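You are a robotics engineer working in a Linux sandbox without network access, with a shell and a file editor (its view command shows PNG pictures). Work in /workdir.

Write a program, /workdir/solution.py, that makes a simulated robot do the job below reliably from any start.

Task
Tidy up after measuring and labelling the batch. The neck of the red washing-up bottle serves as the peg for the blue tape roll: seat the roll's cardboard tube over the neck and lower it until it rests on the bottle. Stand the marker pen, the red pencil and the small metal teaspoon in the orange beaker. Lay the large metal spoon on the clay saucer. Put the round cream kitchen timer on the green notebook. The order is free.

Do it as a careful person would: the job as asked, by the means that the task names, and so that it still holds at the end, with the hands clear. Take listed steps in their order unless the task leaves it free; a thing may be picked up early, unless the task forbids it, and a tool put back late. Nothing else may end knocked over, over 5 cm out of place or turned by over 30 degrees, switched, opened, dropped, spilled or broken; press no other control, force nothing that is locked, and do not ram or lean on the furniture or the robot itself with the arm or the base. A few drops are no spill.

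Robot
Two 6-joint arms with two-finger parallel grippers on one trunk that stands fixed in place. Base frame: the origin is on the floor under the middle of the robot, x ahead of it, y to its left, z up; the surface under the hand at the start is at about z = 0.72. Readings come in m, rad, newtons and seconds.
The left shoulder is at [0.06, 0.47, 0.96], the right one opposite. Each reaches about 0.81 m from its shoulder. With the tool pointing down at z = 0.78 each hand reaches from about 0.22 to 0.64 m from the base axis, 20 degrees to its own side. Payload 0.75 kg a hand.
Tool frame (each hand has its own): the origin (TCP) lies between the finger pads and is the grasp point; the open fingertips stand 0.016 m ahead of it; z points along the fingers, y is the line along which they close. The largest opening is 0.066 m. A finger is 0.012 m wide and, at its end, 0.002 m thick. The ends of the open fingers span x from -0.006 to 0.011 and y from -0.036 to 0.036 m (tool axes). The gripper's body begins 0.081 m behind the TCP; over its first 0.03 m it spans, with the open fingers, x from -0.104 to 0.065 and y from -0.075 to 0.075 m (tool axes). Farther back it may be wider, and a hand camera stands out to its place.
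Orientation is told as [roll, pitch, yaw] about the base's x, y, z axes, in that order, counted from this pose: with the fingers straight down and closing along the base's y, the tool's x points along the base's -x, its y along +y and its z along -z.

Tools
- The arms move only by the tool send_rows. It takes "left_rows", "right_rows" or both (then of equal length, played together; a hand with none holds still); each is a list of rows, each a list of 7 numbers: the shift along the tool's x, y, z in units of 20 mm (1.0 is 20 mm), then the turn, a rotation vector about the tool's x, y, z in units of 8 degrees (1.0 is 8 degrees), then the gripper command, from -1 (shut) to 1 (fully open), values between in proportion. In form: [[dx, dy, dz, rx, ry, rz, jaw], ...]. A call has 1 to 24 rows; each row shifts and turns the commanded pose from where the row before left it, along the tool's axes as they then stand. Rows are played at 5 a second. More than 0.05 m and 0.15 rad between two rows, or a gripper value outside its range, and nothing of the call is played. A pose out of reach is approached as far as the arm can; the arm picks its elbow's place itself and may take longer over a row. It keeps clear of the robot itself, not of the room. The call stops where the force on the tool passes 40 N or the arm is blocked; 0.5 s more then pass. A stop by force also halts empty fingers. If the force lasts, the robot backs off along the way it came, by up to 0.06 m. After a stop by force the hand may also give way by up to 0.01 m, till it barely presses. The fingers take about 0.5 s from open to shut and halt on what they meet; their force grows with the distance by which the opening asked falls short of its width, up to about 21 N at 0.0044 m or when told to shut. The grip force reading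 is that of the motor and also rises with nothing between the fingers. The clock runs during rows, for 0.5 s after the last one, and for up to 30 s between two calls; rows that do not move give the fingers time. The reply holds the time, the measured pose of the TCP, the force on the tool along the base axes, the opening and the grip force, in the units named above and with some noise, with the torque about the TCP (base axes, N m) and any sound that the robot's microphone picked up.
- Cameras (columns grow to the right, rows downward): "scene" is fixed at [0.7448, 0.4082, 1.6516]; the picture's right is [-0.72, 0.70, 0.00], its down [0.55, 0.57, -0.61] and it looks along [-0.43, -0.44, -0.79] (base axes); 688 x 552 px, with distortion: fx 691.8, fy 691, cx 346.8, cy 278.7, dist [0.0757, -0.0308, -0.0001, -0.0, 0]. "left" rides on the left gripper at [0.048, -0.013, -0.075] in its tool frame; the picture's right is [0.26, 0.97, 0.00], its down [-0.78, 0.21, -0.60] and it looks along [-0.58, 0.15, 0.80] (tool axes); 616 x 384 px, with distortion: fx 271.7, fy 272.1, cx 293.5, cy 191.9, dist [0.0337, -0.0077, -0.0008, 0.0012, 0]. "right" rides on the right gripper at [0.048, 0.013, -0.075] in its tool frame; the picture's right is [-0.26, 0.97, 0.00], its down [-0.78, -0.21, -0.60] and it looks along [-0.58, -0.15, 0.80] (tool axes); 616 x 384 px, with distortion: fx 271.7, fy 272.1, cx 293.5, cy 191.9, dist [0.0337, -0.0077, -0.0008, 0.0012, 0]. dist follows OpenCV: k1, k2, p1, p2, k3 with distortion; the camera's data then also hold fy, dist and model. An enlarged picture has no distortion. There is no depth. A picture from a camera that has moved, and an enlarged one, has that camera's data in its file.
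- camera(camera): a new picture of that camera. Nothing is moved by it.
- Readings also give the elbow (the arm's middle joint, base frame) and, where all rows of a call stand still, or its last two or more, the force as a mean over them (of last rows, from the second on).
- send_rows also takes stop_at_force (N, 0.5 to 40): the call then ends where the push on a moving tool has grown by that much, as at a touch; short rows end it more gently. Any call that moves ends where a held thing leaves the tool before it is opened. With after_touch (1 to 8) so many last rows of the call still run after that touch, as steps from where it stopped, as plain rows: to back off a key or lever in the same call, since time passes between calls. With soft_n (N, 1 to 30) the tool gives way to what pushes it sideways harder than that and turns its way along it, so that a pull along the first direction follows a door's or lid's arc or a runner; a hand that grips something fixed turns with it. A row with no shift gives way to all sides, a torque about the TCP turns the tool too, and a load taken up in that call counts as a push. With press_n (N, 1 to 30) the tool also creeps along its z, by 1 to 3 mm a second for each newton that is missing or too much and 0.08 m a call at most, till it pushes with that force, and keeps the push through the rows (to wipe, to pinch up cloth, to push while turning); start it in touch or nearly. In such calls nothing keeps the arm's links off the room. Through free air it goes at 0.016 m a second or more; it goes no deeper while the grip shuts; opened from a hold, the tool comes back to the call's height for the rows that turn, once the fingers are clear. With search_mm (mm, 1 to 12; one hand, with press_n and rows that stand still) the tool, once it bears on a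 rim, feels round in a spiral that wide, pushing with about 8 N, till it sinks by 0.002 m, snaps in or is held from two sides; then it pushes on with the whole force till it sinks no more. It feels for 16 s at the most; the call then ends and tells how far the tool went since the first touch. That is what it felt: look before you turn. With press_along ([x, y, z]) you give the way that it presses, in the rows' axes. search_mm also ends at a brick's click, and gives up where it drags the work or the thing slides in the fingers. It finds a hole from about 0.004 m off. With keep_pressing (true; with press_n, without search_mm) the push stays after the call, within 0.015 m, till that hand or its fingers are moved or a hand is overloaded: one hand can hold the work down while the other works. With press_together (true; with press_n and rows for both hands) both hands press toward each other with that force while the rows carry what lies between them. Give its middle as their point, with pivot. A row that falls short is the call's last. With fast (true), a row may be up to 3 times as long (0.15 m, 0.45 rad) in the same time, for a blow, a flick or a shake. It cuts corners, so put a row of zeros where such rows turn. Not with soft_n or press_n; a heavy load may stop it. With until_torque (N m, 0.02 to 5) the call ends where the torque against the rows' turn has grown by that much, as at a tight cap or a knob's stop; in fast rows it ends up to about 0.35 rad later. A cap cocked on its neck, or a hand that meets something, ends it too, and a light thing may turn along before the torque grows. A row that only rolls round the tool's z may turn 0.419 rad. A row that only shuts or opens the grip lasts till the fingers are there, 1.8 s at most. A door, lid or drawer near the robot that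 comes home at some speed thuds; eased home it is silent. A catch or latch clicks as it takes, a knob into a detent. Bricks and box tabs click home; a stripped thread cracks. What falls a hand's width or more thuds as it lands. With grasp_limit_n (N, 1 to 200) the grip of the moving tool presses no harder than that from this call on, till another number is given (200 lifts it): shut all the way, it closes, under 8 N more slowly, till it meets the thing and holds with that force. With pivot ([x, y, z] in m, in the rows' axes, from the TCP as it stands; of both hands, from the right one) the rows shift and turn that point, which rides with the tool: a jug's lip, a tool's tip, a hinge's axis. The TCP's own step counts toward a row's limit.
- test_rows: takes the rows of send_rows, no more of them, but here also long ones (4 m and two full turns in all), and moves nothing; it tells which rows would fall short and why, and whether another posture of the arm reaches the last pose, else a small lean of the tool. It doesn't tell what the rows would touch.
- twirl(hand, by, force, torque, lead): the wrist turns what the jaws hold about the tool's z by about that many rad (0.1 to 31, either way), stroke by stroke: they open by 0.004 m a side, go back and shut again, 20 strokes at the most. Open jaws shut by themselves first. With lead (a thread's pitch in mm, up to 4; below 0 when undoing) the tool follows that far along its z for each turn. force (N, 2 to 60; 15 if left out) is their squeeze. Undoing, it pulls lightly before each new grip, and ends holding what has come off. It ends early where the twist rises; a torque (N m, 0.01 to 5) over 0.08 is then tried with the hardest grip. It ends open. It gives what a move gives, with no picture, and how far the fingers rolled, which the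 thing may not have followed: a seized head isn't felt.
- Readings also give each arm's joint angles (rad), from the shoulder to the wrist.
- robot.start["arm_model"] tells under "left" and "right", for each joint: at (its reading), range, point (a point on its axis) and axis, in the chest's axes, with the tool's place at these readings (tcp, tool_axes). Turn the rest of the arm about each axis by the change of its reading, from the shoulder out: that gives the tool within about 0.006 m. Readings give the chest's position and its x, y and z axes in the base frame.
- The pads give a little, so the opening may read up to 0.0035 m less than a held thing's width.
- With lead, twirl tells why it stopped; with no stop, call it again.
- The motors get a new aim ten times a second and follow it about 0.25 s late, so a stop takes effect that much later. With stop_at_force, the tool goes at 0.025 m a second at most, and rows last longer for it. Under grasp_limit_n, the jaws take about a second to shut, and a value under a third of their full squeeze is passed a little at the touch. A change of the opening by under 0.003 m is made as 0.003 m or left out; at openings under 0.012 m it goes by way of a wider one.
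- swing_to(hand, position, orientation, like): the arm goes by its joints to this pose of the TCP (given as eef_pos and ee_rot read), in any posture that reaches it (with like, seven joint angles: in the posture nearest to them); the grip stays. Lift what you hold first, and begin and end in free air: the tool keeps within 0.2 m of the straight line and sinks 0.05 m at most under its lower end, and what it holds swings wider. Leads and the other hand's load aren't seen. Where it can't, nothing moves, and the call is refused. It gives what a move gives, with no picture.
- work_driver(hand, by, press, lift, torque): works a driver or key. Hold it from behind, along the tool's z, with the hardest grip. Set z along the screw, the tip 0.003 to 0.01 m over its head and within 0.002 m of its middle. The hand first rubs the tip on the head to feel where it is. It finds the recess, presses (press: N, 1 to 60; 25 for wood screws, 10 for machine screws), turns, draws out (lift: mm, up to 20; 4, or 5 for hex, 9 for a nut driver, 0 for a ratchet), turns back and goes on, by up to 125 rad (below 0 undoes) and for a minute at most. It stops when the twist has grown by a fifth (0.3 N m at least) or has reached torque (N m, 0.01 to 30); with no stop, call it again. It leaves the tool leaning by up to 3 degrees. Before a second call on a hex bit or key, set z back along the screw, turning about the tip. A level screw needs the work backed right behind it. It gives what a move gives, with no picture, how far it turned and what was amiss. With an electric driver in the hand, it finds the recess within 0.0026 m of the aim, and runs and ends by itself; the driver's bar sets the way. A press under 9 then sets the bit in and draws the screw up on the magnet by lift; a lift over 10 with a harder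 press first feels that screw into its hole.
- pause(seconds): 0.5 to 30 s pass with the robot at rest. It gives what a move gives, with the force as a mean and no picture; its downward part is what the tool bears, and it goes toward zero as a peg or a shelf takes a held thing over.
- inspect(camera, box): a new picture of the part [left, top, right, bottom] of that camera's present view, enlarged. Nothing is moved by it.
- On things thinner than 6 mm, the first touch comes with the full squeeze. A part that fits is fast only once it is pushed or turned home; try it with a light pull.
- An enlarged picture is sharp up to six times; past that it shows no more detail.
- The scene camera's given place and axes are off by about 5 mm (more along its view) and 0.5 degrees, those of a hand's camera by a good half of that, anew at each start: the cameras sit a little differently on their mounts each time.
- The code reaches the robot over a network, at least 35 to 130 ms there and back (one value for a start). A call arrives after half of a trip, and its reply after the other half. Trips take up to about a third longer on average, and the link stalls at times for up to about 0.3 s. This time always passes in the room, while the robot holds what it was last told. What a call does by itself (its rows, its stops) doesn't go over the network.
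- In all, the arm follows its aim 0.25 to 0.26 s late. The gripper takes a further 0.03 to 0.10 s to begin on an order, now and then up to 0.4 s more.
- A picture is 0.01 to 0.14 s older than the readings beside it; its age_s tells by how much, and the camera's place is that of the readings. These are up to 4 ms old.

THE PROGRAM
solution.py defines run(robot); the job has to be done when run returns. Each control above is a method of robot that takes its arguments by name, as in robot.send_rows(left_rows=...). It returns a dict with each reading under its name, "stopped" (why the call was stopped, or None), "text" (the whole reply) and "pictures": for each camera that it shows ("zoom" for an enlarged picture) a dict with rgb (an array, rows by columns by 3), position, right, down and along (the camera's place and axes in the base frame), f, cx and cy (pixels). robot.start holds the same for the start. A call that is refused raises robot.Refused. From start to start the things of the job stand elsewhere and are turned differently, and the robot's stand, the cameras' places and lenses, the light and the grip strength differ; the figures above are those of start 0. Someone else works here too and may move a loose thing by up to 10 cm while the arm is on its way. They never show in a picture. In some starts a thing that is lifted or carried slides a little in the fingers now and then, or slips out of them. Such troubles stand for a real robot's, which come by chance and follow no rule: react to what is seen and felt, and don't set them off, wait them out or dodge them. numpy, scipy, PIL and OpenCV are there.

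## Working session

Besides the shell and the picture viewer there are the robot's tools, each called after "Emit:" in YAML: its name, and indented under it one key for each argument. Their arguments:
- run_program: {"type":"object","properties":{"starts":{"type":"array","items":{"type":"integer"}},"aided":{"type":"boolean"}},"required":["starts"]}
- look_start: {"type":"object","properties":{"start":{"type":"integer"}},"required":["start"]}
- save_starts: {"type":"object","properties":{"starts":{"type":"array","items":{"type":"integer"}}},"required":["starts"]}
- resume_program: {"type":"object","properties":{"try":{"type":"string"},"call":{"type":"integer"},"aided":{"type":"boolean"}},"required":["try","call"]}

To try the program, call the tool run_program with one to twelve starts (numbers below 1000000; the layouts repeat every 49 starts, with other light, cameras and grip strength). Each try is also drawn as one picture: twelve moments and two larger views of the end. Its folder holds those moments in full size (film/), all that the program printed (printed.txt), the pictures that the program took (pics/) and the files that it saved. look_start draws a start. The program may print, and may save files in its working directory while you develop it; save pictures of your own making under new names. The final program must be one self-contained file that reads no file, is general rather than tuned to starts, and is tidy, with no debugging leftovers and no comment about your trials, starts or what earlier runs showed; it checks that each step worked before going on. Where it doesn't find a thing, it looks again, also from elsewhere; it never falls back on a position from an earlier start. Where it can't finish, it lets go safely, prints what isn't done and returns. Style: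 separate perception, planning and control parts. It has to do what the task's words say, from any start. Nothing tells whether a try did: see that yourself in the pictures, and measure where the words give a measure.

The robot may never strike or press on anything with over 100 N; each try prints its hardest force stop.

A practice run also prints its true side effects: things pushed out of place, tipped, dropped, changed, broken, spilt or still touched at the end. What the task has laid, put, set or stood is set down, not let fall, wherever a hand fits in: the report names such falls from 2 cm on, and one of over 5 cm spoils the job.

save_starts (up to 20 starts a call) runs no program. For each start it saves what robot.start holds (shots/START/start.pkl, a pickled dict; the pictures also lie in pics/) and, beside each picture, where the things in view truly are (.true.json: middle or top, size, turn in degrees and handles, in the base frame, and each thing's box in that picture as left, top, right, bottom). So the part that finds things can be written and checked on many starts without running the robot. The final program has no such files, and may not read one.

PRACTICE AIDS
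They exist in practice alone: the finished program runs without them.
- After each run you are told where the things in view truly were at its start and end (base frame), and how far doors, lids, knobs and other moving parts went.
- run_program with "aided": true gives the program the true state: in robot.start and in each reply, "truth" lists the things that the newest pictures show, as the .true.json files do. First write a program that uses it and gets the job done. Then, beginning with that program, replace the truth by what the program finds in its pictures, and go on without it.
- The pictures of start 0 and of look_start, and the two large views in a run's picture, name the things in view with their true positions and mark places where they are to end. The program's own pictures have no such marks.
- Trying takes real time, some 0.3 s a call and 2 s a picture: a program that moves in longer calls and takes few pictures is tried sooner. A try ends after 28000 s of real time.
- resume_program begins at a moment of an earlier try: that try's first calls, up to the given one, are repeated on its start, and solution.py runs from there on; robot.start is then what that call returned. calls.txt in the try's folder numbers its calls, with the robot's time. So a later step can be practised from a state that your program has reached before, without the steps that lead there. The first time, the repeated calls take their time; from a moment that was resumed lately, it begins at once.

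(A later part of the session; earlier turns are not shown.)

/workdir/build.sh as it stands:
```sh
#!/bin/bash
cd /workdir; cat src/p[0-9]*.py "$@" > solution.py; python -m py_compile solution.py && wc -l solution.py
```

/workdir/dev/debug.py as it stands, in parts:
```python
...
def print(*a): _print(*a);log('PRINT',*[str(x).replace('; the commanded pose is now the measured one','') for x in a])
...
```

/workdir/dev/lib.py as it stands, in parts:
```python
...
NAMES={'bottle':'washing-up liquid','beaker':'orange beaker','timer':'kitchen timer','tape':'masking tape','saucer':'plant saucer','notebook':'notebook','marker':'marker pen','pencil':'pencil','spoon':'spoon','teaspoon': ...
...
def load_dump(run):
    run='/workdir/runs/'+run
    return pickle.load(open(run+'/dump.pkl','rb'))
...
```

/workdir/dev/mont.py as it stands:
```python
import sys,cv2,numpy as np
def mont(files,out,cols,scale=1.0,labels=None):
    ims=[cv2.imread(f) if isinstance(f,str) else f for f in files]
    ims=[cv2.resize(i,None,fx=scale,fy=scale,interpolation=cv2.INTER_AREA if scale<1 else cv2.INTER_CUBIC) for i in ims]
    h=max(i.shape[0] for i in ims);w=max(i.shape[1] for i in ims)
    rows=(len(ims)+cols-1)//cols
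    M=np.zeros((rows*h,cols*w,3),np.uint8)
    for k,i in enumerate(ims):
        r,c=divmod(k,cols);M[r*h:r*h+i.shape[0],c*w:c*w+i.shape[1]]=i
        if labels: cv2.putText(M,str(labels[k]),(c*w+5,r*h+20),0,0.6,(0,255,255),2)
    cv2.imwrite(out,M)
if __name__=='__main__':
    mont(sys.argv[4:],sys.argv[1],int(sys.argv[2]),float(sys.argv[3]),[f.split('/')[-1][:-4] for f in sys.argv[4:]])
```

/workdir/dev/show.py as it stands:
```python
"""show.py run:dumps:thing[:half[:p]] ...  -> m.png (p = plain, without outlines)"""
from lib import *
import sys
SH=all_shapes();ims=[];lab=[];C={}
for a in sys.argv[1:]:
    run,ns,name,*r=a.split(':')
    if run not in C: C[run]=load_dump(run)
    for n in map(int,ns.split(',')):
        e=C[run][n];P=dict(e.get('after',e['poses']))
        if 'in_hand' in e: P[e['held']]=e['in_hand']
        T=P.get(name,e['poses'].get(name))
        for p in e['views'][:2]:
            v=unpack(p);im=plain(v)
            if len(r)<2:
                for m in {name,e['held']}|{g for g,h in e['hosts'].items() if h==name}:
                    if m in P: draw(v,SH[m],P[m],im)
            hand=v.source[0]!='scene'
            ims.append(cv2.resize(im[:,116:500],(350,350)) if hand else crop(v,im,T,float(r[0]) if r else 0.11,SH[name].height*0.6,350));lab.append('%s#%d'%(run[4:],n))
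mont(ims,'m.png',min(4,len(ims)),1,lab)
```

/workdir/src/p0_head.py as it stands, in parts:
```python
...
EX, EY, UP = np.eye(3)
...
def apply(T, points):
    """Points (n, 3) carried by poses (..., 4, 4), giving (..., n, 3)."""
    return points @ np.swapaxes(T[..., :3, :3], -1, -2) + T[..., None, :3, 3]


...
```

```bash
cd /workdir && grep -h "confirm tape" runs/060_*/log.txt; sed -n '/PLAN marker/,$p' runs/060_start172/log.txt | cut -c1-180; cd dev; python - <<'E'
from lib import *
D=load_dump('060_start172')
for n,e in enumerate(D[20:],20):
    print(n,e['kind'],e['call'],e['held'],e['truth'][NAMES['beaker']]['centre'],e['truth'][NAMES['marker']]['centre'],e['truth'][NAMES['teaspoon']]['centre'])
E
```

```text
 418   #15 confirm tape 0 tilt 5 0.93 at 558,195,128 yaw 12 moved 4.0  true 559,196,139 yaw -158.0 tilt 5
 332   #11 confirm tape 0 tilt 1 0.86 at 638,136,128 yaw 78 moved 0.2  
 311   #11 confirm tape 0 tilt 1 0.82 at 561,89,128 yaw 38 moved 2.3  
 343   #11 confirm tape 0 tilt 9 0.89 at 658,93,128 yaw 147 moved 8.5  true 661,94,139 yaw 179.0 tilt 9
 335   #11 confirm tape 0 tilt 4 0.91 at 536,-45,128 yaw 97 moved 5.3  true 538,-46,141 yaw -129.0 tilt 4
 356   #12 confirm tape  tilt 11 0.89 at 714,132,128 yaw 89 moved 8.5  true 713,135,138 yaw 146.0 tilt 11
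 481 PLAN marker  right 1.4 [0.67 0.37 0.12]
 502    shut call 278 w 15.6 tcp 403,-91,17
 504    take call 279 w 15.6 true 343,-70,53 yaw 160.0 tilt 1 
 517   #24 in hand 0.91 resid -1,-0,-0 tilt-0
 530   #25 track beaker here 0.41/0.8 other 0.92 by 16 at 652,-15,0 yaw 0 moved 16.0  true 653,-15,58 yaw -147.0 tilt 0
 538    lower 6/10 11/12 17/14 miss 2,1,24
 538 PRINT the marker met something on its way down
 540 PLAN marker  right 1.0 [0.01 0.23 0.16]
 552   #26 in hand 0.81 resid -5,-7,0 tilt+1 -> shift -1,-1,-1 swing 1 resid -5,-5,-1 tilt+2
 552   #26 track beaker here 0.58/0.6 other 0.94 by 8 at 657,-8,0 yaw 0 moved 8.3  true 657,-8,58 yaw -150.0 tilt 0
 556   #27 in hand 0.83 resid -1,2,-1 tilt+2 -> shift -1,1,2 swing 0 resid -2,0,-2 tilt+2
 567   #28 track beaker here 0.78/0.9 other 0.88 by 4 at 657,-8,0 yaw 0 moved 0.8  
 574    lower -1/6 -1/6 -1/7 -2/7 miss 2,-1,-2
 579    set_down call 314 w  true 653,-16,68 yaw 9.0 tilt 115 thought 650,-11,65
 597   #29 track beaker here 0.84/0.7 other 0.96 by 3 at 657,-8,0 yaw 0 moved 0.0  
 598   #29 confirm teaspoon s 0.66/0.3 at 724,101,0 yaw -174 moved 153.4  true 662,10,68 yaw -134.0 tilt 68
 637   #30 refine teaspoon s 0.42/1.2 at 659,14,68 yaw -101 moved 152.9  true 662,10,68 yaw -134.0 tilt 68
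 641 PLAN pencil  right 1.2 [0.66 0.55 0.1 ]
 665    shut call 363 w 6.7 tcp 392,-147,16
 667    take call 364 w 6.7 true 320,-139,53 yaw 173.0 tilt 9 
 680   #33 in hand 0.94 resid -1,-3,-0 tilt+1 -> shift 2,-0,1 swing 1 resid -1,-3,2 tilt+2
 696    lower 0/6 -0/6 -0/6 -0/7 miss -0,1,-0
 701    set_down call 383 w  true 667,-20,79 yaw 77.0 tilt 119 thought 655,-24,79
 722 end, calls 397 MB 539
20 track 242 teaspoon [0.642, -0.027, 0.778] [0.344, -0.066, 0.729] [0.639, -0.022, 0.831]
21 track 265 None [0.642, -0.026, 0.778] [0.344, -0.066, 0.729] [0.65, -0.012, 0.789]
22 track 269 None [0.642, -0.026, 0.778] [0.344, -0.066, 0.729] [0.65, -0.012, 0.789]
23 track 273 None [0.642, -0.026, 0.778] [0.344, -0.066, 0.729] [0.65, -0.012, 0.789]
24 hand 285 marker [0.642, -0.026, 0.778] [0.631, -0.032, 0.926] [0.65, -0.012, 0.789]
25 track 290 marker [0.653, -0.015, 0.778] [0.651, -0.027, 0.831] [0.662, 0.0, 0.789]
26 hand 298 marker [0.657, -0.008, 0.778] [0.643, -0.015, 0.923] [0.671, 0.001, 0.789]
27 hand 301 marker [0.657, -0.008, 0.778] [0.644, -0.006, 0.925] [0.671, 0.001, 0.789]
28 track 306 marker [0.66, -0.004, 0.778] [0.66, -0.008, 0.827] [0.664, 0.012, 0.788]
29 track 328 None [0.659, -0.005, 0.778] [0.653, -0.016, 0.788] [0.662, 0.01, 0.788]
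30 refine 348 None [0.659, -0.005, 0.778] [0.653, -0.016, 0.788] [0.662, 0.01, 0.788]
31 track 352 None [0.659, -0.005, 0.778] [0.653, -0.016, 0.788] [0.662, 0.01, 0.788]
32 track 357 None [0.659, -0.005, 0.778] [0.653, -0.016, 0.788] [0.662, 0.01, 0.788]
33 hand 370 pencil [0.659, -0.005, 0.778] [0.653, -0.016, 0.788] [0.662, 0.01, 0.788]
34 track 375 pencil [0.659, -0.005, 0.778] [0.653, -0.016, 0.788] [0.662, 0.011, 0.788]
35 track 397 None [0.659, -0.005, 0.778] [0.653, -0.016, 0.788] [0.663, 0.01, 0.788]
```

```bash
cd /workdir/dev && python show.py 060_start172:21,24,25,27,28,29:beaker:0.12; python - <<'E'
from lib import *
D=load_dump('060_start172')
for n in (21,24,25,27,28):
    e=D[n];P=e.get('after',e['poses'])
    for k in ('teaspoon','marker'):
        T=P[k];print(n,k,'thought centre',np.round(apply(T,UP[None]*0.005)[0],3),'dir',np.round(T[:3,0],2),'true',e['truth'][NAMES[k]])
E
```

```text
21 teaspoon thought centre [ 0.64  -0.009  0.789] dir [-0.07 -0.38 -0.92] true {'name': 'teaspoon', 'centre': [0.65, -0.012, 0.789], 'size': [0.14, 0.029, 0.014], 'yaw': -124.0, 'tilt': 70, 'foot_top_z': [0.72, 0.858], 'handles': [[0.654, -0.006, 0.807]]}
21 marker thought centre [ 0.343 -0.069  0.725] dir [-0.94  0.33  0.  ] true {'name': 'marker pen', 'centre': [0.344, -0.066, 0.729], 'size': [0.135, 0.02, 0.018], 'yaw': 161.0, 'tilt': 0, 'foot_top_z': [0.72, 0.738]}
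24 teaspoon thought centre [ 0.64  -0.009  0.789] dir [-0.07 -0.38 -0.92] true {'name': 'teaspoon', 'centre': [0.65, -0.012, 0.789], 'size': [0.14, 0.029, 0.014], 'yaw': -124.0, 'tilt': 70, 'foot_top_z': [0.72, 0.858], 'handles': [[0.654, -0.006, 0.807]]}
24 marker thought centre [ 0.636 -0.03   0.927] dir [ 0.13  0.07 -0.99] true {'name': 'marker pen', 'centre': [0.631, -0.032, 0.926], 'size': [0.135, 0.02, 0.018], 'yaw': 34.0, 'tilt': 100, 'foot_top_z': [0.857, 0.994]}
25 teaspoon thought centre [0.65  0.003 0.789] dir [-0.07 -0.38 -0.92] true {'name': 'teaspoon', 'centre': [0.662, 0.0, 0.789], 'size': [0.14, 0.029, 0.014], 'yaw': -129.0, 'tilt': 70, 'foot_top_z': [0.721, 0.857], 'handles': [[0.666, 0.005, 0.807]]}
25 marker thought centre [ 0.655 -0.026  0.832] dir [ 0.11  0.07 -0.99] true {'name': 'marker pen', 'centre': [0.651, -0.027, 0.831], 'size': [0.135, 0.02, 0.018], 'yaw': 34.0, 'tilt': 99, 'foot_top_z': [0.763, 0.899]}
27 teaspoon thought centre [0.655 0.01  0.789] dir [-0.07 -0.38 -0.92] true {'name': 'teaspoon', 'centre': [0.671, 0.001, 0.789], 'size': [0.14, 0.029, 0.014], 'yaw': -152.0, 'tilt': 73, 'foot_top_z': [0.719, 0.859], 'handles': [[0.677, 0.005, 0.807]]}
27 marker thought centre [ 0.649 -0.004  0.927] dir [ 0.19  0.02 -0.98] true {'name': 'marker pen', 'centre': [0.644, -0.006, 0.925], 'size': [0.135, 0.02, 0.018], 'yaw': 14.0, 'tilt': 102, 'foot_top_z': [0.856, 0.994]}
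28 teaspoon thought centre [0.655 0.01  0.789] dir [-0.07 -0.38 -0.92] true {'name': 'teaspoon', 'centre': [0.664, 0.012, 0.788], 'size': [0.14, 0.029, 0.014], 'yaw': -132.0, 'tilt': 69, 'foot_top_z': [0.72, 0.857], 'handles': [[0.669, 0.017, 0.806]]}
28 marker thought centre [ 0.665 -0.006  0.828] dir [ 0.18  0.01 -0.98] true {'name': 'marker pen', 'centre': [0.66, -0.008, 0.827], 'size': [0.135, 0.02, 0.018], 'yaw': 12.0, 'tilt': 101, 'foot_top_z': [0.758, 0.895]}
```

View /workdir/dev/m.png

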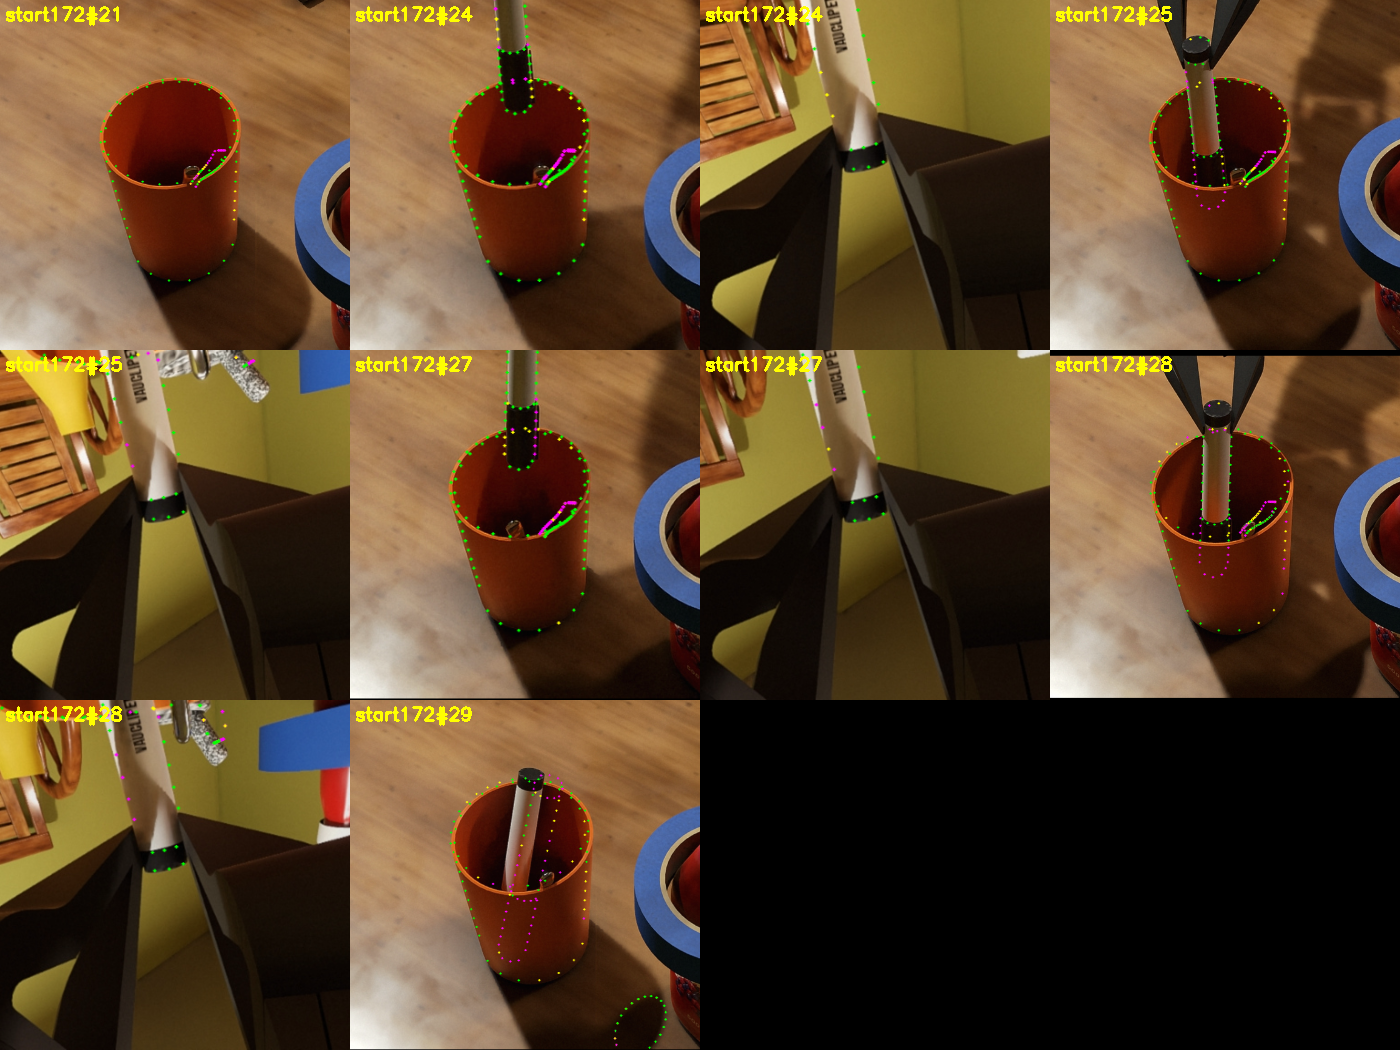

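```bash
cd /workdir && ./build.sh && python dev/unused.py; awk 'length>120' solution.py | wc -l; grep -n -i -E "truth|trial|debug|pickle|open\(|aided|start [0-9]|TODO|earlier" solution.py; python -c "import solution; print('ok')"; sed -n 1,40p solution.py
```

```text
2207 solution.py
def run 2201
def __init__ 207
def __init__ 314
def __init__ 476
def __init__ 573
def __init__ 1020
arg retreat thing
arg settings hold
arg rests T
arg settings hold
def __init__ 1558
def __init__ 1693
def __init__ 1825
def __init__ 1898
120 0
0
383:    def since(self, earlier):
384:        """This scene view less an earlier one, so that only what has changed has edges."""
385:        view, scale, size = self.colour_blind(), self.focal / earlier.focal, tuple(self.size)
386:        warp = np.c_[np.diag(scale), self.centre - earlier.centre * scale]
387:        view.tones = self.tones - cv2.warpAffine(earlier.tones, warp, size)
388:        view.range = self.range * (cv2.warpAffine(earlier.range, warp, size, flags=cv2.INTER_NEAREST) > 0)
447:def changes(view, earlier, points):
448:    """At which points a scene view differs from an earlier one by more than a soft shadow, and which both show."""
453:                 for tones in (each.tones_at(plane)[0] for each in (view, earlier)))
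456:    return (apart > 0.45 * together + 0.002)[cells], view.sees(points) & earlier.sees(points)
459:def likeness(view, earlier, points):
460:    """How well (-1 to 1) a hand's view agrees with an earlier one, where that showed a solid with these corners."""
461:    inside = earlier.cover(points) * earlier.range > 0
462:    levels = [np.float32(each.tones).sum(2) for each in (view, earlier)]
ok
"""Tidies the table: the tape roll goes on the bottle, the marker, the pencil and the teaspoon into the beaker,
the large spoon on the saucer and the timer on the notebook.

Perception  calibrates the arms against the table's grain and finds things by fitting their outlines to pictures.
Planning    chooses for each thing an arm, a grasp and a way of setting it down, and routes round all else.
Control     turns joint paths into rows, making up for the soft joints.
The job     runs the chores, checks each step and recovers from slips and from things that were moved.
"""
from contextlib import contextmanager
from copy import copy
from dataclasses import dataclass, field, replace
from itertools import product

import cv2
import numpy as np
from scipy.optimize import least_squares
from scipy.sparse.csgraph import dijkstra
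from scipy.spatial.transform import Rotation

TABLE = 0.72
SIDES = ("left", "right")
EX, EY, UP = np.eye(3)
DOWN = np.diag([-1.0, 1.0, -1.0])


class Trouble(Exception):
    """A step did not work out; the job looks again and retries."""


class Impasse(Trouble):
    """A chore cannot be done as things stand; the job goes on with the others first."""


@contextmanager
def tolerated(kind=Trouble):
    """Tell of such a trouble and go on."""
    try:
        yield
    except kind as trouble:
        print(trouble)
```

Emit:
run_program:
  starts: [36,37,38,39,40,41,42]

```text
start 36: the program ran to its end; ended at 570 s after 378 calls; force stops 0; side effects: none; picture: runs/061_start36/film.png
truly, at the start (base frame, m): kitchen timer middle [0.548, -0.17, 0.737], turned -16.0 degrees; notebook middle [0.284, -0.404, 0.726], turned -86.0 degrees; spoon middle [0.285, 0.161, 0.729], turned 79.0 degrees; plant saucer middle [0.456, 0.246, 0.734], turned 81.0 degrees; marker pen middle [0.38, -0.04, 0.729], turned 0.0 degrees; orange beaker middle [0.508, -0.066, 0.778], turned 178.0 degrees; pencil middle [0.275, -0.113, 0.724], turned -151.0 degrees; teaspoon middle [0.356, -0.221, 0.727], turned 3.0 degrees; masking tape middle [0.407, 0.071, 0.732], turned 165.0 degrees; washing-up liquid middle [0.565, 0.108, 0.832], turned -177.0 degrees; dial middle [0.548, -0.17, 0.768], turned to 0.0 degrees (shut 0.0, open 355.0)
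truly, at the end (base frame, m): kitchen timer middle [0.289, -0.406, 0.75], turned 147.0 degrees; notebook middle [0.284, -0.404, 0.726], turned -86.0 degrees; spoon middle [0.435, 0.213, 0.746], turned 56.0 degrees; plant saucer middle [0.456, 0.246, 0.734], turned 81.0 degrees; marker pen middle [0.508, -0.057, 0.786], turned -141.0 degrees; orange beaker middle [0.508, -0.066, 0.778], turned 178.0 degrees; pencil middle [0.488, -0.064, 0.799], turned -52.0 degrees; teaspoon middle [0.525, -0.056, 0.79], turned -150.0 degrees; masking tape middle [0.564, 0.107, 0.859], turned 134.0 degrees; washing-up liquid middle [0.566, 0.107, 0.832], turned -176.0 degrees; dial middle [0.289, -0.406, 0.781], turned to 0.0 degrees (shut 0.0, open 355.0)
truly, parts that move: dial turns from 0 (shut) to 355 (open) degrees: 0 at the start, 0 to 0 on the way, 0 at the end
the timer is not where it was

start 37: the program ran to its end; ended at 528 s after 399 calls; force stops 0; side effects: none; picture: runs/061_start37/film.png
truly, at the start (base frame, m): kitchen timer middle [0.411, -0.31, 0.737], turned 9.0 degrees; notebook middle [0.307, -0.486, 0.726], turned -50.0 degrees; spoon middle [0.263, 0.167, 0.729], turned -63.0 degrees; plant saucer middle [0.42, 0.24, 0.734], turned -90.0 degrees; marker pen middle [0.372, -0.054, 0.729], turned -170.0 degrees; orange beaker middle [0.565, -0.073, 0.778], turned -164.0 degrees; pencil middle [0.385, -0.097, 0.724], turned -178.0 degrees; teaspoon middle [0.338, -0.232, 0.727], turned 172.0 degrees; masking tape middle [0.42, 0.083, 0.732], turned -12.0 degrees; washing-up liquid middle [0.565, 0.169, 0.832], turned -102.0 degrees; dial middle [0.411, -0.31, 0.768], turned to 0.0 degrees (shut 0.0, open 355.0);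 white bottle cap middle [0.731, -0.307, 1.099], turned -46.0 degrees
truly, at the end (base frame, m): kitchen timer middle [0.316, -0.483, 0.75], turned 73.0 degrees; notebook middle [0.307, -0.486, 0.726], turned -50.0 degrees; spoon middle [0.403, 0.274, 0.746], turned -63.0 degrees; plant saucer middle [0.42, 0.24, 0.734], turned -90.0 degrees; marker pen middle [0.575, -0.078, 0.787], turned 29.0 degrees; orange beaker middle [0.565, -0.073, 0.778], turned -164.0 degrees; pencil middle [0.569, -0.066, 0.804], turned -4.0 degrees; teaspoon middle [0.579, -0.059, 0.79], turned -140.0 degrees; masking tape middle [0.565, 0.169, 0.861], turned -70.0 degrees; washing-up liquid middle [0.565, 0.169, 0.832], turned -102.0 degrees; white bottle cap middle [0.731, -0.307, 1.099], turned -46.0 degrees; big vinegar bottle middle [0.731, -0.307, 0.913], turned -46.0 degrees; wide funnel middle [0.86, 0.0, 0.788], turned -90.0 degrees; dial middle [0.316, -0.483, 0.781], turned to 0.0 degrees (shut 0.0, open 355.0)
truly, parts that move: dial turns from 0 (shut) to 355 (open) degrees: 0 at the start, 0 to 0 on the way, 0 at the end
the teaspoon is not where it was

start 38: the program ran to its end; ended at 555 s after 383 calls; force stops 0; side effects: none; picture: runs/061_start38/film.png
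truly, at the start (base frame, m): kitchen timer middle [0.546, -0.2, 0.737], turned 157.0 degrees; notebook middle [0.304, -0.419, 0.726], turned 45.0 degrees; spoon middle [0.248, 0.141, 0.729], turned -107.0 degrees; plant saucer middle [0.454, 0.295, 0.734], turned 0.0 degrees; marker pen middle [0.439, 0.02, 0.729], turned -170.0 degrees; orange beaker middle [0.535, -0.082, 0.778], turned 177.0 degrees; pencil middle [0.274, -0.099, 0.724], turned -7.0 degrees; teaspoon middle [0.414, -0.205, 0.727], turned -10.0 degrees; masking tape middle [0.38, 0.133, 0.732], turned -77.0 degrees; washing-up liquid middle [0.603, 0.038, 0.832], turned -83.0 degrees; dial middle [0.546, -0.2, 0.768], turned to 0.0 degrees (shut 0.0, open 355.0); white bottle cap middle [0.731, -0.257, 1.099], turned -46.0 degrees
truly, at the end (base frame, m): kitchen timer middle [0.306, -0.415, 0.75], turned -99.0 degrees; notebook middle [0.304, -0.419, 0.726], turned 45.0 degrees; spoon middle [0.425, 0.322, 0.746], turned -42.0 degrees; plant saucer middle [0.454, 0.295, 0.734], turned 0.0 degrees; marker pen middle [0.543, -0.086, 0.787], turned 27.0 degrees; orange beaker middle [0.535, -0.082, 0.778], turned 177.0 degrees; pencil middle [0.537, -0.084, 0.805], turned -20.0 degrees; teaspoon middle [0.55, -0.071, 0.79], turned -144.0 degrees; masking tape middle [0.602, 0.038, 0.861], turned -158.0 degrees; washing-up liquid middle [0.603, 0.038, 0.832], turned -83.0 degrees; dial middle [0.306, -0.415, 0.781], turned to 0.1 degrees (shut 0.0, open 355.0)
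truly, parts that move: dial turns from 0 (shut) to 355 (open) degrees: 0 at the start, 0 to 0.1 on the way, 0.1 at the end
the pencil is not where it was

start 39: the program ran to its end; ended at 540 s after 426 calls; force stops 0; side effects: none; picture: runs/061_start39/film.png
truly, at the start (base frame, m): kitchen timer middle [0.543, -0.367, 0.737], turned -164.0 degrees; notebook middle [0.338, -0.372, 0.726], turned -16.0 degrees; spoon middle [0.256, 0.132, 0.729], turned -97.0 degrees; plant saucer middle [0.402, 0.22, 0.734], turned -176.0 degrees; marker pen middle [0.376, -0.053, 0.729], turned -13.0 degrees; orange beaker middle [0.655, -0.097, 0.778], turned -52.0 degrees; pencil middle [0.38, -0.12, 0.724], turned 0.0 degrees; teaspoon middle [0.363, -0.2, 0.727], turned -7.0 degrees; masking tape middle [0.405, 0.054, 0.732], turned 171.0 degrees; washing-up liquid middle [0.573, 0.112, 0.832], turned 53.0 degrees
truly, at the end (base frame, m): kitchen timer middle [0.346, -0.368, 0.75], turned 126.0 degrees; notebook middle [0.338, -0.372, 0.726], turned -16.0 degrees; spoon middle [0.379, 0.252, 0.746], turned -52.0 degrees; plant saucer middle [0.402, 0.22, 0.734], turned -176.0 degrees; marker pen middle [0.66, -0.097, 0.787], turned -161.0 degrees; orange beaker middle [0.656, -0.097, 0.778], turned -52.0 degrees; pencil middle [0.655, -0.103, 0.807], turned 93.0 degrees; teaspoon middle [0.671, -0.086, 0.79], turned -154.0 degrees; masking tape middle [0.573, 0.112, 0.861], turned 177.0 degrees; washing-up liquid middle [0.573, 0.112, 0.832], turned 53.0 degrees; dial middle [0.346, -0.368, 0.781], turned to 0.0 degrees (shut 0.0, open 355.0)
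truly, parts that move: dial turns from 0 (shut) to 355 (open) degrees: 0 at the start, 0 to 0 on the way, 0 at the end
the right arm was stopped: stopped in row 5 (right hand): the held thing left the tool; the commanded pose is now the measured one

start 40: the program ran to its end; ended at 485 s after 347 calls; force stops 0; side effects: none; picture: runs/061_start40/film.png
truly, at the start (base frame, m): kitchen timer middle [0.538, -0.354, 0.737], turned 132.0 degrees; notebook middle [0.284, -0.445, 0.726], turned -84.0 degrees; spoon middle [0.253, -0.071, 0.729], turned 79.0 degrees; plant saucer middle [0.31, 0.165, 0.734], turned 178.0 degrees; marker pen middle [0.399, -0.104, 0.729], turned -10.0 degrees; orange beaker middle [0.648, -0.199, 0.778], turned 135.0 degrees; pencil middle [0.417, -0.187, 0.724], turned -154.0 degrees; teaspoon middle [0.335, -0.275, 0.727], turned -175.0 degrees; masking tape middle [0.479, 0.075, 0.732], turned -164.0 degrees; washing-up liquid middle [0.671, -0.062, 0.832], turned -71.0 degrees; dial middle [0.538, -0.354, 0.768], turned to 0.0 degrees (shut 0.0, open 355.0); big vinegar bottle middle [0.731, -0.407, 0.913], turned -46.0 degrees
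truly, at the end (base frame, m): kitchen timer middle [0.286, -0.445, 0.75], turned 48.0 degrees; notebook middle [0.284, -0.445, 0.726], turned -84.0 degrees; spoon middle [0.274, 0.181, 0.746], turned -23.0 degrees; plant saucer middle [0.31, 0.165, 0.734], turned 178.0 degrees; marker pen middle [0.646, -0.186, 0.787], turned -141.0 degrees; orange beaker middle [0.648, -0.199, 0.778], turned 135.0 degrees; pencil middle [0.662, -0.195, 0.799], turned -130.0 degrees; teaspoon middle [0.664, -0.19, 0.789], turned -156.0 degrees; masking tape middle [0.669, -0.063, 0.861], turned -179.0 degrees; washing-up liquid middle [0.671, -0.062, 0.832], turned -71.0 degrees; dial middle [0.286, -0.445, 0.781], turned to 0.0 degrees (shut 0.0, open 355.0)
truly, parts that move: dial turns from 0 (shut) to 355 (open) degrees: 0 at the start, 0 to 0 on the way, 0 at the end

start 41: the program ran to its end; ended at 502 s after 362 calls; force stops 0; side effects: none; picture: runs/061_start41/film.png
truly, at the start (base frame, m): kitchen timer middle [0.462, -0.241, 0.737], turned 62.0 degrees; notebook middle [0.313, -0.266, 0.726], turned -171.0 degrees; spoon middle [0.223, 0.107, 0.729], turned 85.0 degrees; plant saucer middle [0.46, 0.342, 0.734], turned -179.0 degrees; marker pen middle [0.404, 0.044, 0.729], turned -180.0 degrees; orange beaker middle [0.548, 0.036, 0.778], turned -123.0 degrees; pencil middle [0.38, -0.02, 0.724], turned 0.0 degrees; teaspoon middle [0.414, -0.076, 0.727], turned -161.0 degrees; masking tape middle [0.384, 0.178, 0.732], turned 162.0 degrees; washing-up liquid middle [0.561, 0.196, 0.832], turned 5.0 degrees; dial middle [0.462, -0.241, 0.768], turned to 0.0 degrees (shut 0.0, open 355.0)
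truly, at the end (base frame, m): kitchen timer middle [0.31, -0.263, 0.75], turned 25.0 degrees; notebook middle [0.313, -0.266, 0.726], turned -171.0 degrees; spoon middle [0.496, 0.359, 0.746], turned -148.0 degrees; plant saucer middle [0.46, 0.342, 0.734], turned -179.0 degrees; marker pen middle [0.551, 0.06, 0.792], turned 27.0 degrees; orange beaker middle [0.549, 0.036, 0.778], turned -123.0 degrees; pencil middle [0.557, 0.025, 0.798], turned 153.0 degrees; teaspoon middle [0.559, 0.045, 0.788], turned -125.0 degrees; masking tape middle [0.56, 0.196, 0.861], turned 157.0 degrees; washing-up liquid middle [0.561, 0.196, 0.833], turned 5.0 degrees; dial middle [0.31, -0.263, 0.781], turned to 0.0 degrees (shut 0.0, open 355.0)
truly, parts that move: dial turns from 0 (shut) to 355 (open) degrees: 0 at the start, 0 to 0 on the way, 0 at the end

start 42: the program ran to its end; ended at 544 s after 392 calls; force stops 0; side effects: none; picture: runs/061_start42/film.png
truly, at the start (base frame, m): kitchen timer middle [0.48, -0.413, 0.737], turned 90.0 degrees; notebook middle [0.28, -0.356, 0.726], turned -6.0 degrees; spoon middle [0.247, 0.032, 0.729], turned -99.0 degrees; plant saucer middle [0.493, 0.151, 0.734], turned -5.0 degrees; marker pen middle [0.413, -0.175, 0.729], turned 168.0 degrees; orange beaker middle [0.669, -0.153, 0.778], turned 18.0 degrees; pencil middle [0.38, -0.22, 0.724], turned 0.0 degrees; teaspoon middle [0.476, -0.279, 0.727], turned -8.0 degrees; masking tape middle [0.404, -0.029, 0.732], turned 44.0 degrees; washing-up liquid middle [0.592, 0.015, 0.832], turned -93.0 degrees; white bottle cap middle [0.731, -0.407, 1.099], turned -46.0 degrees
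truly, at the end (base frame, m): kitchen timer middle [0.285, -0.354, 0.75], turned 142.0 degrees; notebook middle [0.28, -0.356, 0.726], turned -6.0 degrees; spoon middle [0.527, 0.185, 0.746], turned -129.0 degrees; plant saucer middle [0.493, 0.151, 0.734], turned -5.0 degrees; marker pen middle [0.672, -0.153, 0.788], turned 29.0 degrees; orange beaker middle [0.669, -0.153, 0.778], turned 18.0 degrees; pencil middle [0.654, -0.171, 0.802], turned -82.0 degrees; teaspoon middle [0.685, -0.146, 0.789], turned -157.0 degrees; masking tape middle [0.592, 0.011, 0.859], turned 55.0 degrees; washing-up liquid middle [0.592, 0.015, 0.832], turned -93.0 degrees; dial middle [0.285, -0.354, 0.781], turned to 0.0 degrees (shut 0.0, open 355.0)
truly, parts that move: dial turns from 0 (shut) to 355 (open) degrees: 0 at the start, 0 to 0 on the way, 0 at the end
the left arm was stopped: stopped in row 8 (left hand): the held thing left the tool; the commanded pose is now the measured one
```

Emit:
run_program:
  starts: [43,44,45,46,47,48]

```text
start 43: the program ran to its end; ended at 467 s after 343 calls; force stops 0; side effects: none; picture: runs/062_start43/film.png
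truly, at the start (base frame, m): kitchen timer middle [0.535, -0.217, 0.737], turned -164.0 degrees; notebook middle [0.354, -0.403, 0.726], turned -59.0 degrees; spoon middle [0.272, 0.182, 0.729], turned 86.0 degrees; plant saucer middle [0.461, 0.309, 0.734], turned -170.0 degrees; marker pen middle [0.455, -0.085, 0.729], turned -88.0 degrees; orange beaker middle [0.604, -0.012, 0.778], turned 26.0 degrees; pencil middle [0.335, -0.042, 0.724], turned -178.0 degrees; teaspoon middle [0.27, -0.112, 0.727], turned -148.0 degrees; masking tape middle [0.372, 0.09, 0.732], turned 93.0 degrees; washing-up liquid middle [0.601, 0.181, 0.832], turned -176.0 degrees; dial middle [0.535, -0.217, 0.768], turned to 0.0 degrees (shut 0.0, open 355.0)
truly, at the end (base frame, m): kitchen timer middle [0.356, -0.403, 0.75], turned 121.0 degrees; notebook middle [0.354, -0.403, 0.726], turned -59.0 degrees; spoon middle [0.447, 0.271, 0.746], turned 70.0 degrees; plant saucer middle [0.461, 0.309, 0.734], turned -170.0 degrees; marker pen middle [0.613, -0.021, 0.787], turned 16.0 degrees; orange beaker middle [0.604, -0.012, 0.778], turned 26.0 degrees; pencil middle [0.612, 0.001, 0.8], turned -162.0 degrees; teaspoon middle [0.616, -0.002, 0.789], turned -145.0 degrees; masking tape middle [0.601, 0.181, 0.861], turned 129.0 degrees; washing-up liquid middle [0.601, 0.181, 0.832], turned -176.0 degrees; dial middle [0.356, -0.403, 0.781], turned to 0.0 degrees (shut 0.0, open 355.0)
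truly, parts that move: dial turns from 0 (shut) to 355 (open) degrees: 0 at the start, 0 to 0 on the way, 0 at the end

start 44: the program ran to its end; ended at 490 s after 337 calls; force stops 0; side effects: none; picture: runs/062_start44/film.png
truly, at the start (base frame, m): kitchen timer middle [0.552, -0.193, 0.737], turned 35.0 degrees; notebook middle [0.359, -0.324, 0.726], turned 59.0 degrees; spoon middle [0.282, 0.326, 0.729], turned 96.0 degrees; plant saucer middle [0.487, 0.403, 0.734], turned -179.0 degrees; marker pen middle [0.458, 0.108, 0.729], turned -167.0 degrees; orange beaker middle [0.604, 0.05, 0.778], turned -33.0 degrees; pencil middle [0.472, -0.018, 0.724], turned -120.0 degrees; teaspoon middle [0.331, -0.024, 0.727], turned 0.0 degrees; masking tape middle [0.455, 0.234, 0.732], turned 30.0 degrees; washing-up liquid middle [0.601, 0.231, 0.832], turned 60.0 degrees; microfibre cloth middle [0.392, -0.852, 0.723], its own corners [[0.273, -0.741, 0.723], [0.28, -0.963, 0.723], [0.503, -0.958, 0.723], [0.497, -0.736, 0.724]], 100% lying open; blue canister cap middle [0.758, -0.674, 0.907], turned -87.0 degrees
truly, at the end (base frame, m): kitchen timer middle [0.366, -0.322, 0.75], turned -53.0 degrees; notebook middle [0.359, -0.324, 0.726], turned 59.0 degrees; spoon middle [0.46, 0.374, 0.746], turned 47.0 degrees; plant saucer middle [0.487, 0.403, 0.734], turned -179.0 degrees; marker pen middle [0.599, 0.064, 0.788], turned 173.0 degrees; orange beaker middle [0.605, 0.05, 0.778], turned -33.0 degrees; pencil middle [0.584, 0.045, 0.8], turned 150.0 degrees; teaspoon middle [0.616, 0.048, 0.787], turned 169.0 degrees; masking tape middle [0.6, 0.232, 0.861], turned 15.0 degrees; washing-up liquid middle [0.601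, 0.231, 0.832], turned 60.0 degrees; dial middle [0.366, -0.322, 0.781], turned to 0.0 degrees (shut 0.0, open 355.0)
truly, parts that move: dial turns from 0 (shut) to 355 (open) degrees: 0 at the start, 0 to 0 on the way, 0 at the end

start 45: the program ran to its end; ended at 512 s after 361 calls; force stops 0; side effects: none; picture: runs/062_start45/film.png
truly, at the start (base frame, m): kitchen timer middle [0.525, -0.461, 0.737], turned -173.0 degrees; notebook middle [0.345, -0.496, 0.726], turned 161.0 degrees; spoon middle [0.245, -0.034, 0.729], turned 107.0 degrees; plant saucer middle [0.42, 0.14, 0.734], turned -90.0 degrees; marker pen middle [0.4, -0.169, 0.729], turned -165.0 degrees; orange beaker middle [0.679, -0.17, 0.778], turned -178.0 degrees; pencil middle [0.355, -0.222, 0.724], turned 4.0 degrees; teaspoon middle [0.318, -0.304, 0.727], turned 175.0 degrees; masking tape middle [0.39, -0.036, 0.732], turned 41.0 degrees; washing-up liquid middle [0.543, -0.066, 0.832], turned -4.0 degrees
truly, at the end (base frame, m): kitchen timer middle [0.343, -0.492, 0.75], turned 147.0 degrees; notebook middle [0.345, -0.496, 0.726], turned 161.0 degrees; spoon middle [0.401, 0.105, 0.746], turned 60.0 degrees; plant saucer middle [0.42, 0.14, 0.734], turned -90.0 degrees; marker pen middle [0.678, -0.172, 0.79], turned -138.0 degrees; orange beaker middle [0.679, -0.17, 0.778], turned -178.0 degrees; pencil middle [0.663, -0.183, 0.801], turned -95.0 degrees; teaspoon middle [0.693, -0.165, 0.788], turned -140.0 degrees; masking tape middle [0.543, -0.067, 0.861], turned 15.0 degrees; washing-up liquid middle [0.543, -0.066, 0.832], turned -4.0 degrees; dial middle [0.343, -0.492, 0.781], turned to 0.0 degrees (shut 0.0, open 355.0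)
truly, parts that move: dial turns from 0 (shut) to 355 (open) degrees: 0 at the start, 0 to 0 on the way, 0 at the end

start 46: the program ran to its end; ended at 462 s after 369 calls; force stops 0; side effects: none; picture: runs/062_start46/film.png
truly, at the start (base frame, m): kitchen timer middle [0.486, -0.32, 0.737], turned 92.0 degrees; notebook middle [0.279, -0.436, 0.726], turned -86.0 degrees; spoon middle [0.223, 0.034, 0.729], turned -88.0 degrees; plant saucer middle [0.399, 0.254, 0.734], turned 176.0 degrees; marker pen middle [0.41, -0.041, 0.729], turned -27.0 degrees; orange beaker middle [0.641, -0.065, 0.778], turned -82.0 degrees; pencil middle [0.372, -0.119, 0.724], turned 174.0 degrees; teaspoon middle [0.348, -0.181, 0.727], turned -7.0 degrees; masking tape middle [0.352, 0.072, 0.732], turned -2.0 degrees; washing-up liquid middle [0.591, 0.098, 0.832], turned -59.0 degrees; dial middle [0.486, -0.32, 0.768], turned to 0.0 degrees (shut 0.0, open 355.0); big vinegar bottle middle [0.731, -0.307, 0.913], turned -46.0 degrees
truly, at the end (base frame, m): kitchen timer middle [0.28, -0.437, 0.75], turned 172.0 degrees; notebook middle [0.279, -0.436, 0.726], turned -86.0 degrees; spoon middle [0.357, 0.28, 0.746], turned -37.0 degrees; plant saucer middle [0.399, 0.254, 0.734], turned 176.0 degrees; marker pen middle [0.648, -0.068, 0.787], turned -162.0 degrees; orange beaker middle [0.642, -0.065, 0.778], turned -82.0 degrees; pencil middle [0.65, -0.052, 0.801], turned -171.0 degrees; teaspoon middle [0.658, -0.057, 0.789], turned -158.0 degrees; masking tape middle [0.59, 0.097, 0.861], turned 54.0 degrees; washing-up liquid middle [0.591, 0.098, 0.832], turned -59.0 degrees; dial middle [0.28, -0.437, 0.781], turned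 to 0.0 degrees (shut 0.0, open 355.0)
truly, parts that move: dial turns from 0 (shut) to 355 (open) degrees: 0 at the start, 0 to 0 on the way, 0 at the end

start 47: the program ran to its end; ended at 637 s after 473 calls; force stops 0; side effects: none; picture: runs/062_start47/film.png
truly, at the start (base frame, m): kitchen timer middle [0.568, -0.211, 0.737], turned 94.0 degrees; notebook middle [0.362, -0.291, 0.726], turned -171.0 degrees; spoon middle [0.276, 0.235, 0.729], turned 101.0 degrees; plant saucer middle [0.47, 0.39, 0.734], turned -90.0 degrees; marker pen middle [0.445, 0.165, 0.729], turned 179.0 degrees; orange beaker middle [0.693, 0.111, 0.778], turned 125.0 degrees; pencil middle [0.556, -0.022, 0.724], turned -54.0 degrees; teaspoon middle [0.327, -0.083, 0.727], turned 159.0 degrees; masking tape middle [0.42, 0.25, 0.732], turned -90.0 degrees; washing-up liquid middle [0.569, 0.242, 0.832], turned -26.0 degrees; microfibre cloth middle [0.392, -0.852, 0.723], its own corners [[0.273, -0.741, 0.723], [0.28, -0.963, 0.723], [0.504, -0.958, 0.723], [0.498, -0.736, 0.724]], 100% lying open; blue canister cap middle [0.758, -0.674, 0.907], turned -87.0 degrees
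truly, at the end (base frame, m): kitchen timer middle [0.361, -0.292, 0.75], turned 18.0 degrees; notebook middle [0.362, -0.291, 0.726], turned -171.0 degrees; spoon middle [0.449, 0.356, 0.746], turned 61.0 degrees; plant saucer middle [0.47, 0.39, 0.734], turned -90.0 degrees; marker pen middle [0.689, 0.115, 0.787], turned 157.0 degrees; orange beaker middle [0.693, 0.111, 0.778], turned 125.0 degrees; pencil middle [0.693, 0.123, 0.807], turned 20.0 degrees; teaspoon middle [0.689, 0.099, 0.786], turned 117.0 degrees; masking tape middle [0.571, 0.242, 0.859], turned -36.0 degrees; washing-up liquid middle [0.569, 0.242, 0.832], turned -26.0 degrees; dial middle [0.361, -0.292, 0.781], turned to 0.0 degrees (shut 0.0, open 355.0)
truly, parts that move: dial turns from 0 (shut) to 355 (open) degrees: 0 at the start, 0 to 0 on the way, 0 at the end

start 48: the program ran to its end; ended at 1007 s after 643 calls; force stops 0; side effects: beaker was pushed out of place; tablespoon was dropped, not set down; spoon was let fall 8 cm into its place; picture: runs/062_start48/film.png
truly, at the start (base frame, m): kitchen timer middle [0.506, -0.238, 0.737], turned -22.0 degrees; notebook middle [0.276, -0.333, 0.726], turned 162.0 degrees; spoon middle [0.228, 0.154, 0.729], turned -92.0 degrees; plant saucer middle [0.55, 0.336, 0.734], turned -10.0 degrees; marker pen middle [0.419, 0.054, 0.729], turned 151.0 degrees; orange beaker middle [0.552, 0.055, 0.778], turned 1.0 degrees; pencil middle [0.38, -0.02, 0.724], turned 0.0 degrees; teaspoon middle [0.361, -0.1, 0.727], turned -136.0 degrees; masking tape middle [0.335, 0.32, 0.732], turned 111.0 degrees; washing-up liquid middle [0.672, 0.188, 0.832], turned 45.0 degrees; dial middle [0.506, -0.238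, 0.768], turned to 0.0 degrees (shut 0.0, open 355.0)
truly, at the end (base frame, m): kitchen timer middle [0.277, -0.327, 0.75], turned -103.0 degrees; notebook middle [0.276, -0.333, 0.726], turned 162.0 degrees; spoon middle [0.578, -0.03, 0.73], turned 95.0 degrees; plant saucer middle [0.55, 0.336, 0.734], turned -10.0 degrees; marker pen middle [0.451, -0.085, 0.789], turned -56.0 degrees; orange beaker middle [0.444, -0.075, 0.778], turned 12.0 degrees; pencil middle [0.458, -0.067, 0.799], turned 1.0 degrees; teaspoon middle [0.359, -0.1, 0.727], turned -133.0 degrees; masking tape middle [0.67, 0.188, 0.859], turned -85.0 degrees; washing-up liquid middle [0.672, 0.188, 0.832], turned 45.0 degrees; dial middle [0.277, -0.327, 0.781], turned to 0.0 degrees (shut 0.0, open 355.0)
truly, parts that move: dial turns from 0 (shut) to 355 (open) degrees: 0 at the start, 0 to 0 on the way, 0 at the end
the left hand did not get the spoon
the spoon is not where it was
the left hand did not get the spoon
the left hand did not get the spoon
the left hand did not get the spoon
the teaspoon is not where it was
the right arm has no way to move the teaspoon
the teaspoon met something on its way down
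the teaspoon met something on its way down
the left arm has no way to move the teaspoon
the teaspoon has slipped out of the grip
no arm has a way to move the teaspoon
no arm has a way to move the spoon
no arm has a way to move the teaspoon
no arm has a way to move the spoon
no arm has a way to move the teaspoon
not done: the spoon is not known to be on or in the saucer
not done: the teaspoon is not known to be on or in the beaker
```

```bash
cd /workdir && ls runs/061_start36 runs/061_start36/film; python -c "
from PIL import Image
print(Image.open('runs/061_start36/film.png').size)"; ls runs/061_start36/pics | tail -8
```

```text
runs/061_start36:
calls.txt
film
film.png
pics
printed.txt
solution.py

runs/061_start36/film:
00_0s.png
01_25s.png
02_53s.png
03_82s.png
04_105s.png
05_132s.png
06_190s.png
07_240s.png
08_304s.png
09_376s.png
10_469s.png
11_570s.png
(1280, 1000)
419_zoom.json
419_zoom.png
420_zoom.json
420_zoom.png
421_zoom.json
421_zoom.png
422_zoom.json
422_zoom.png
```

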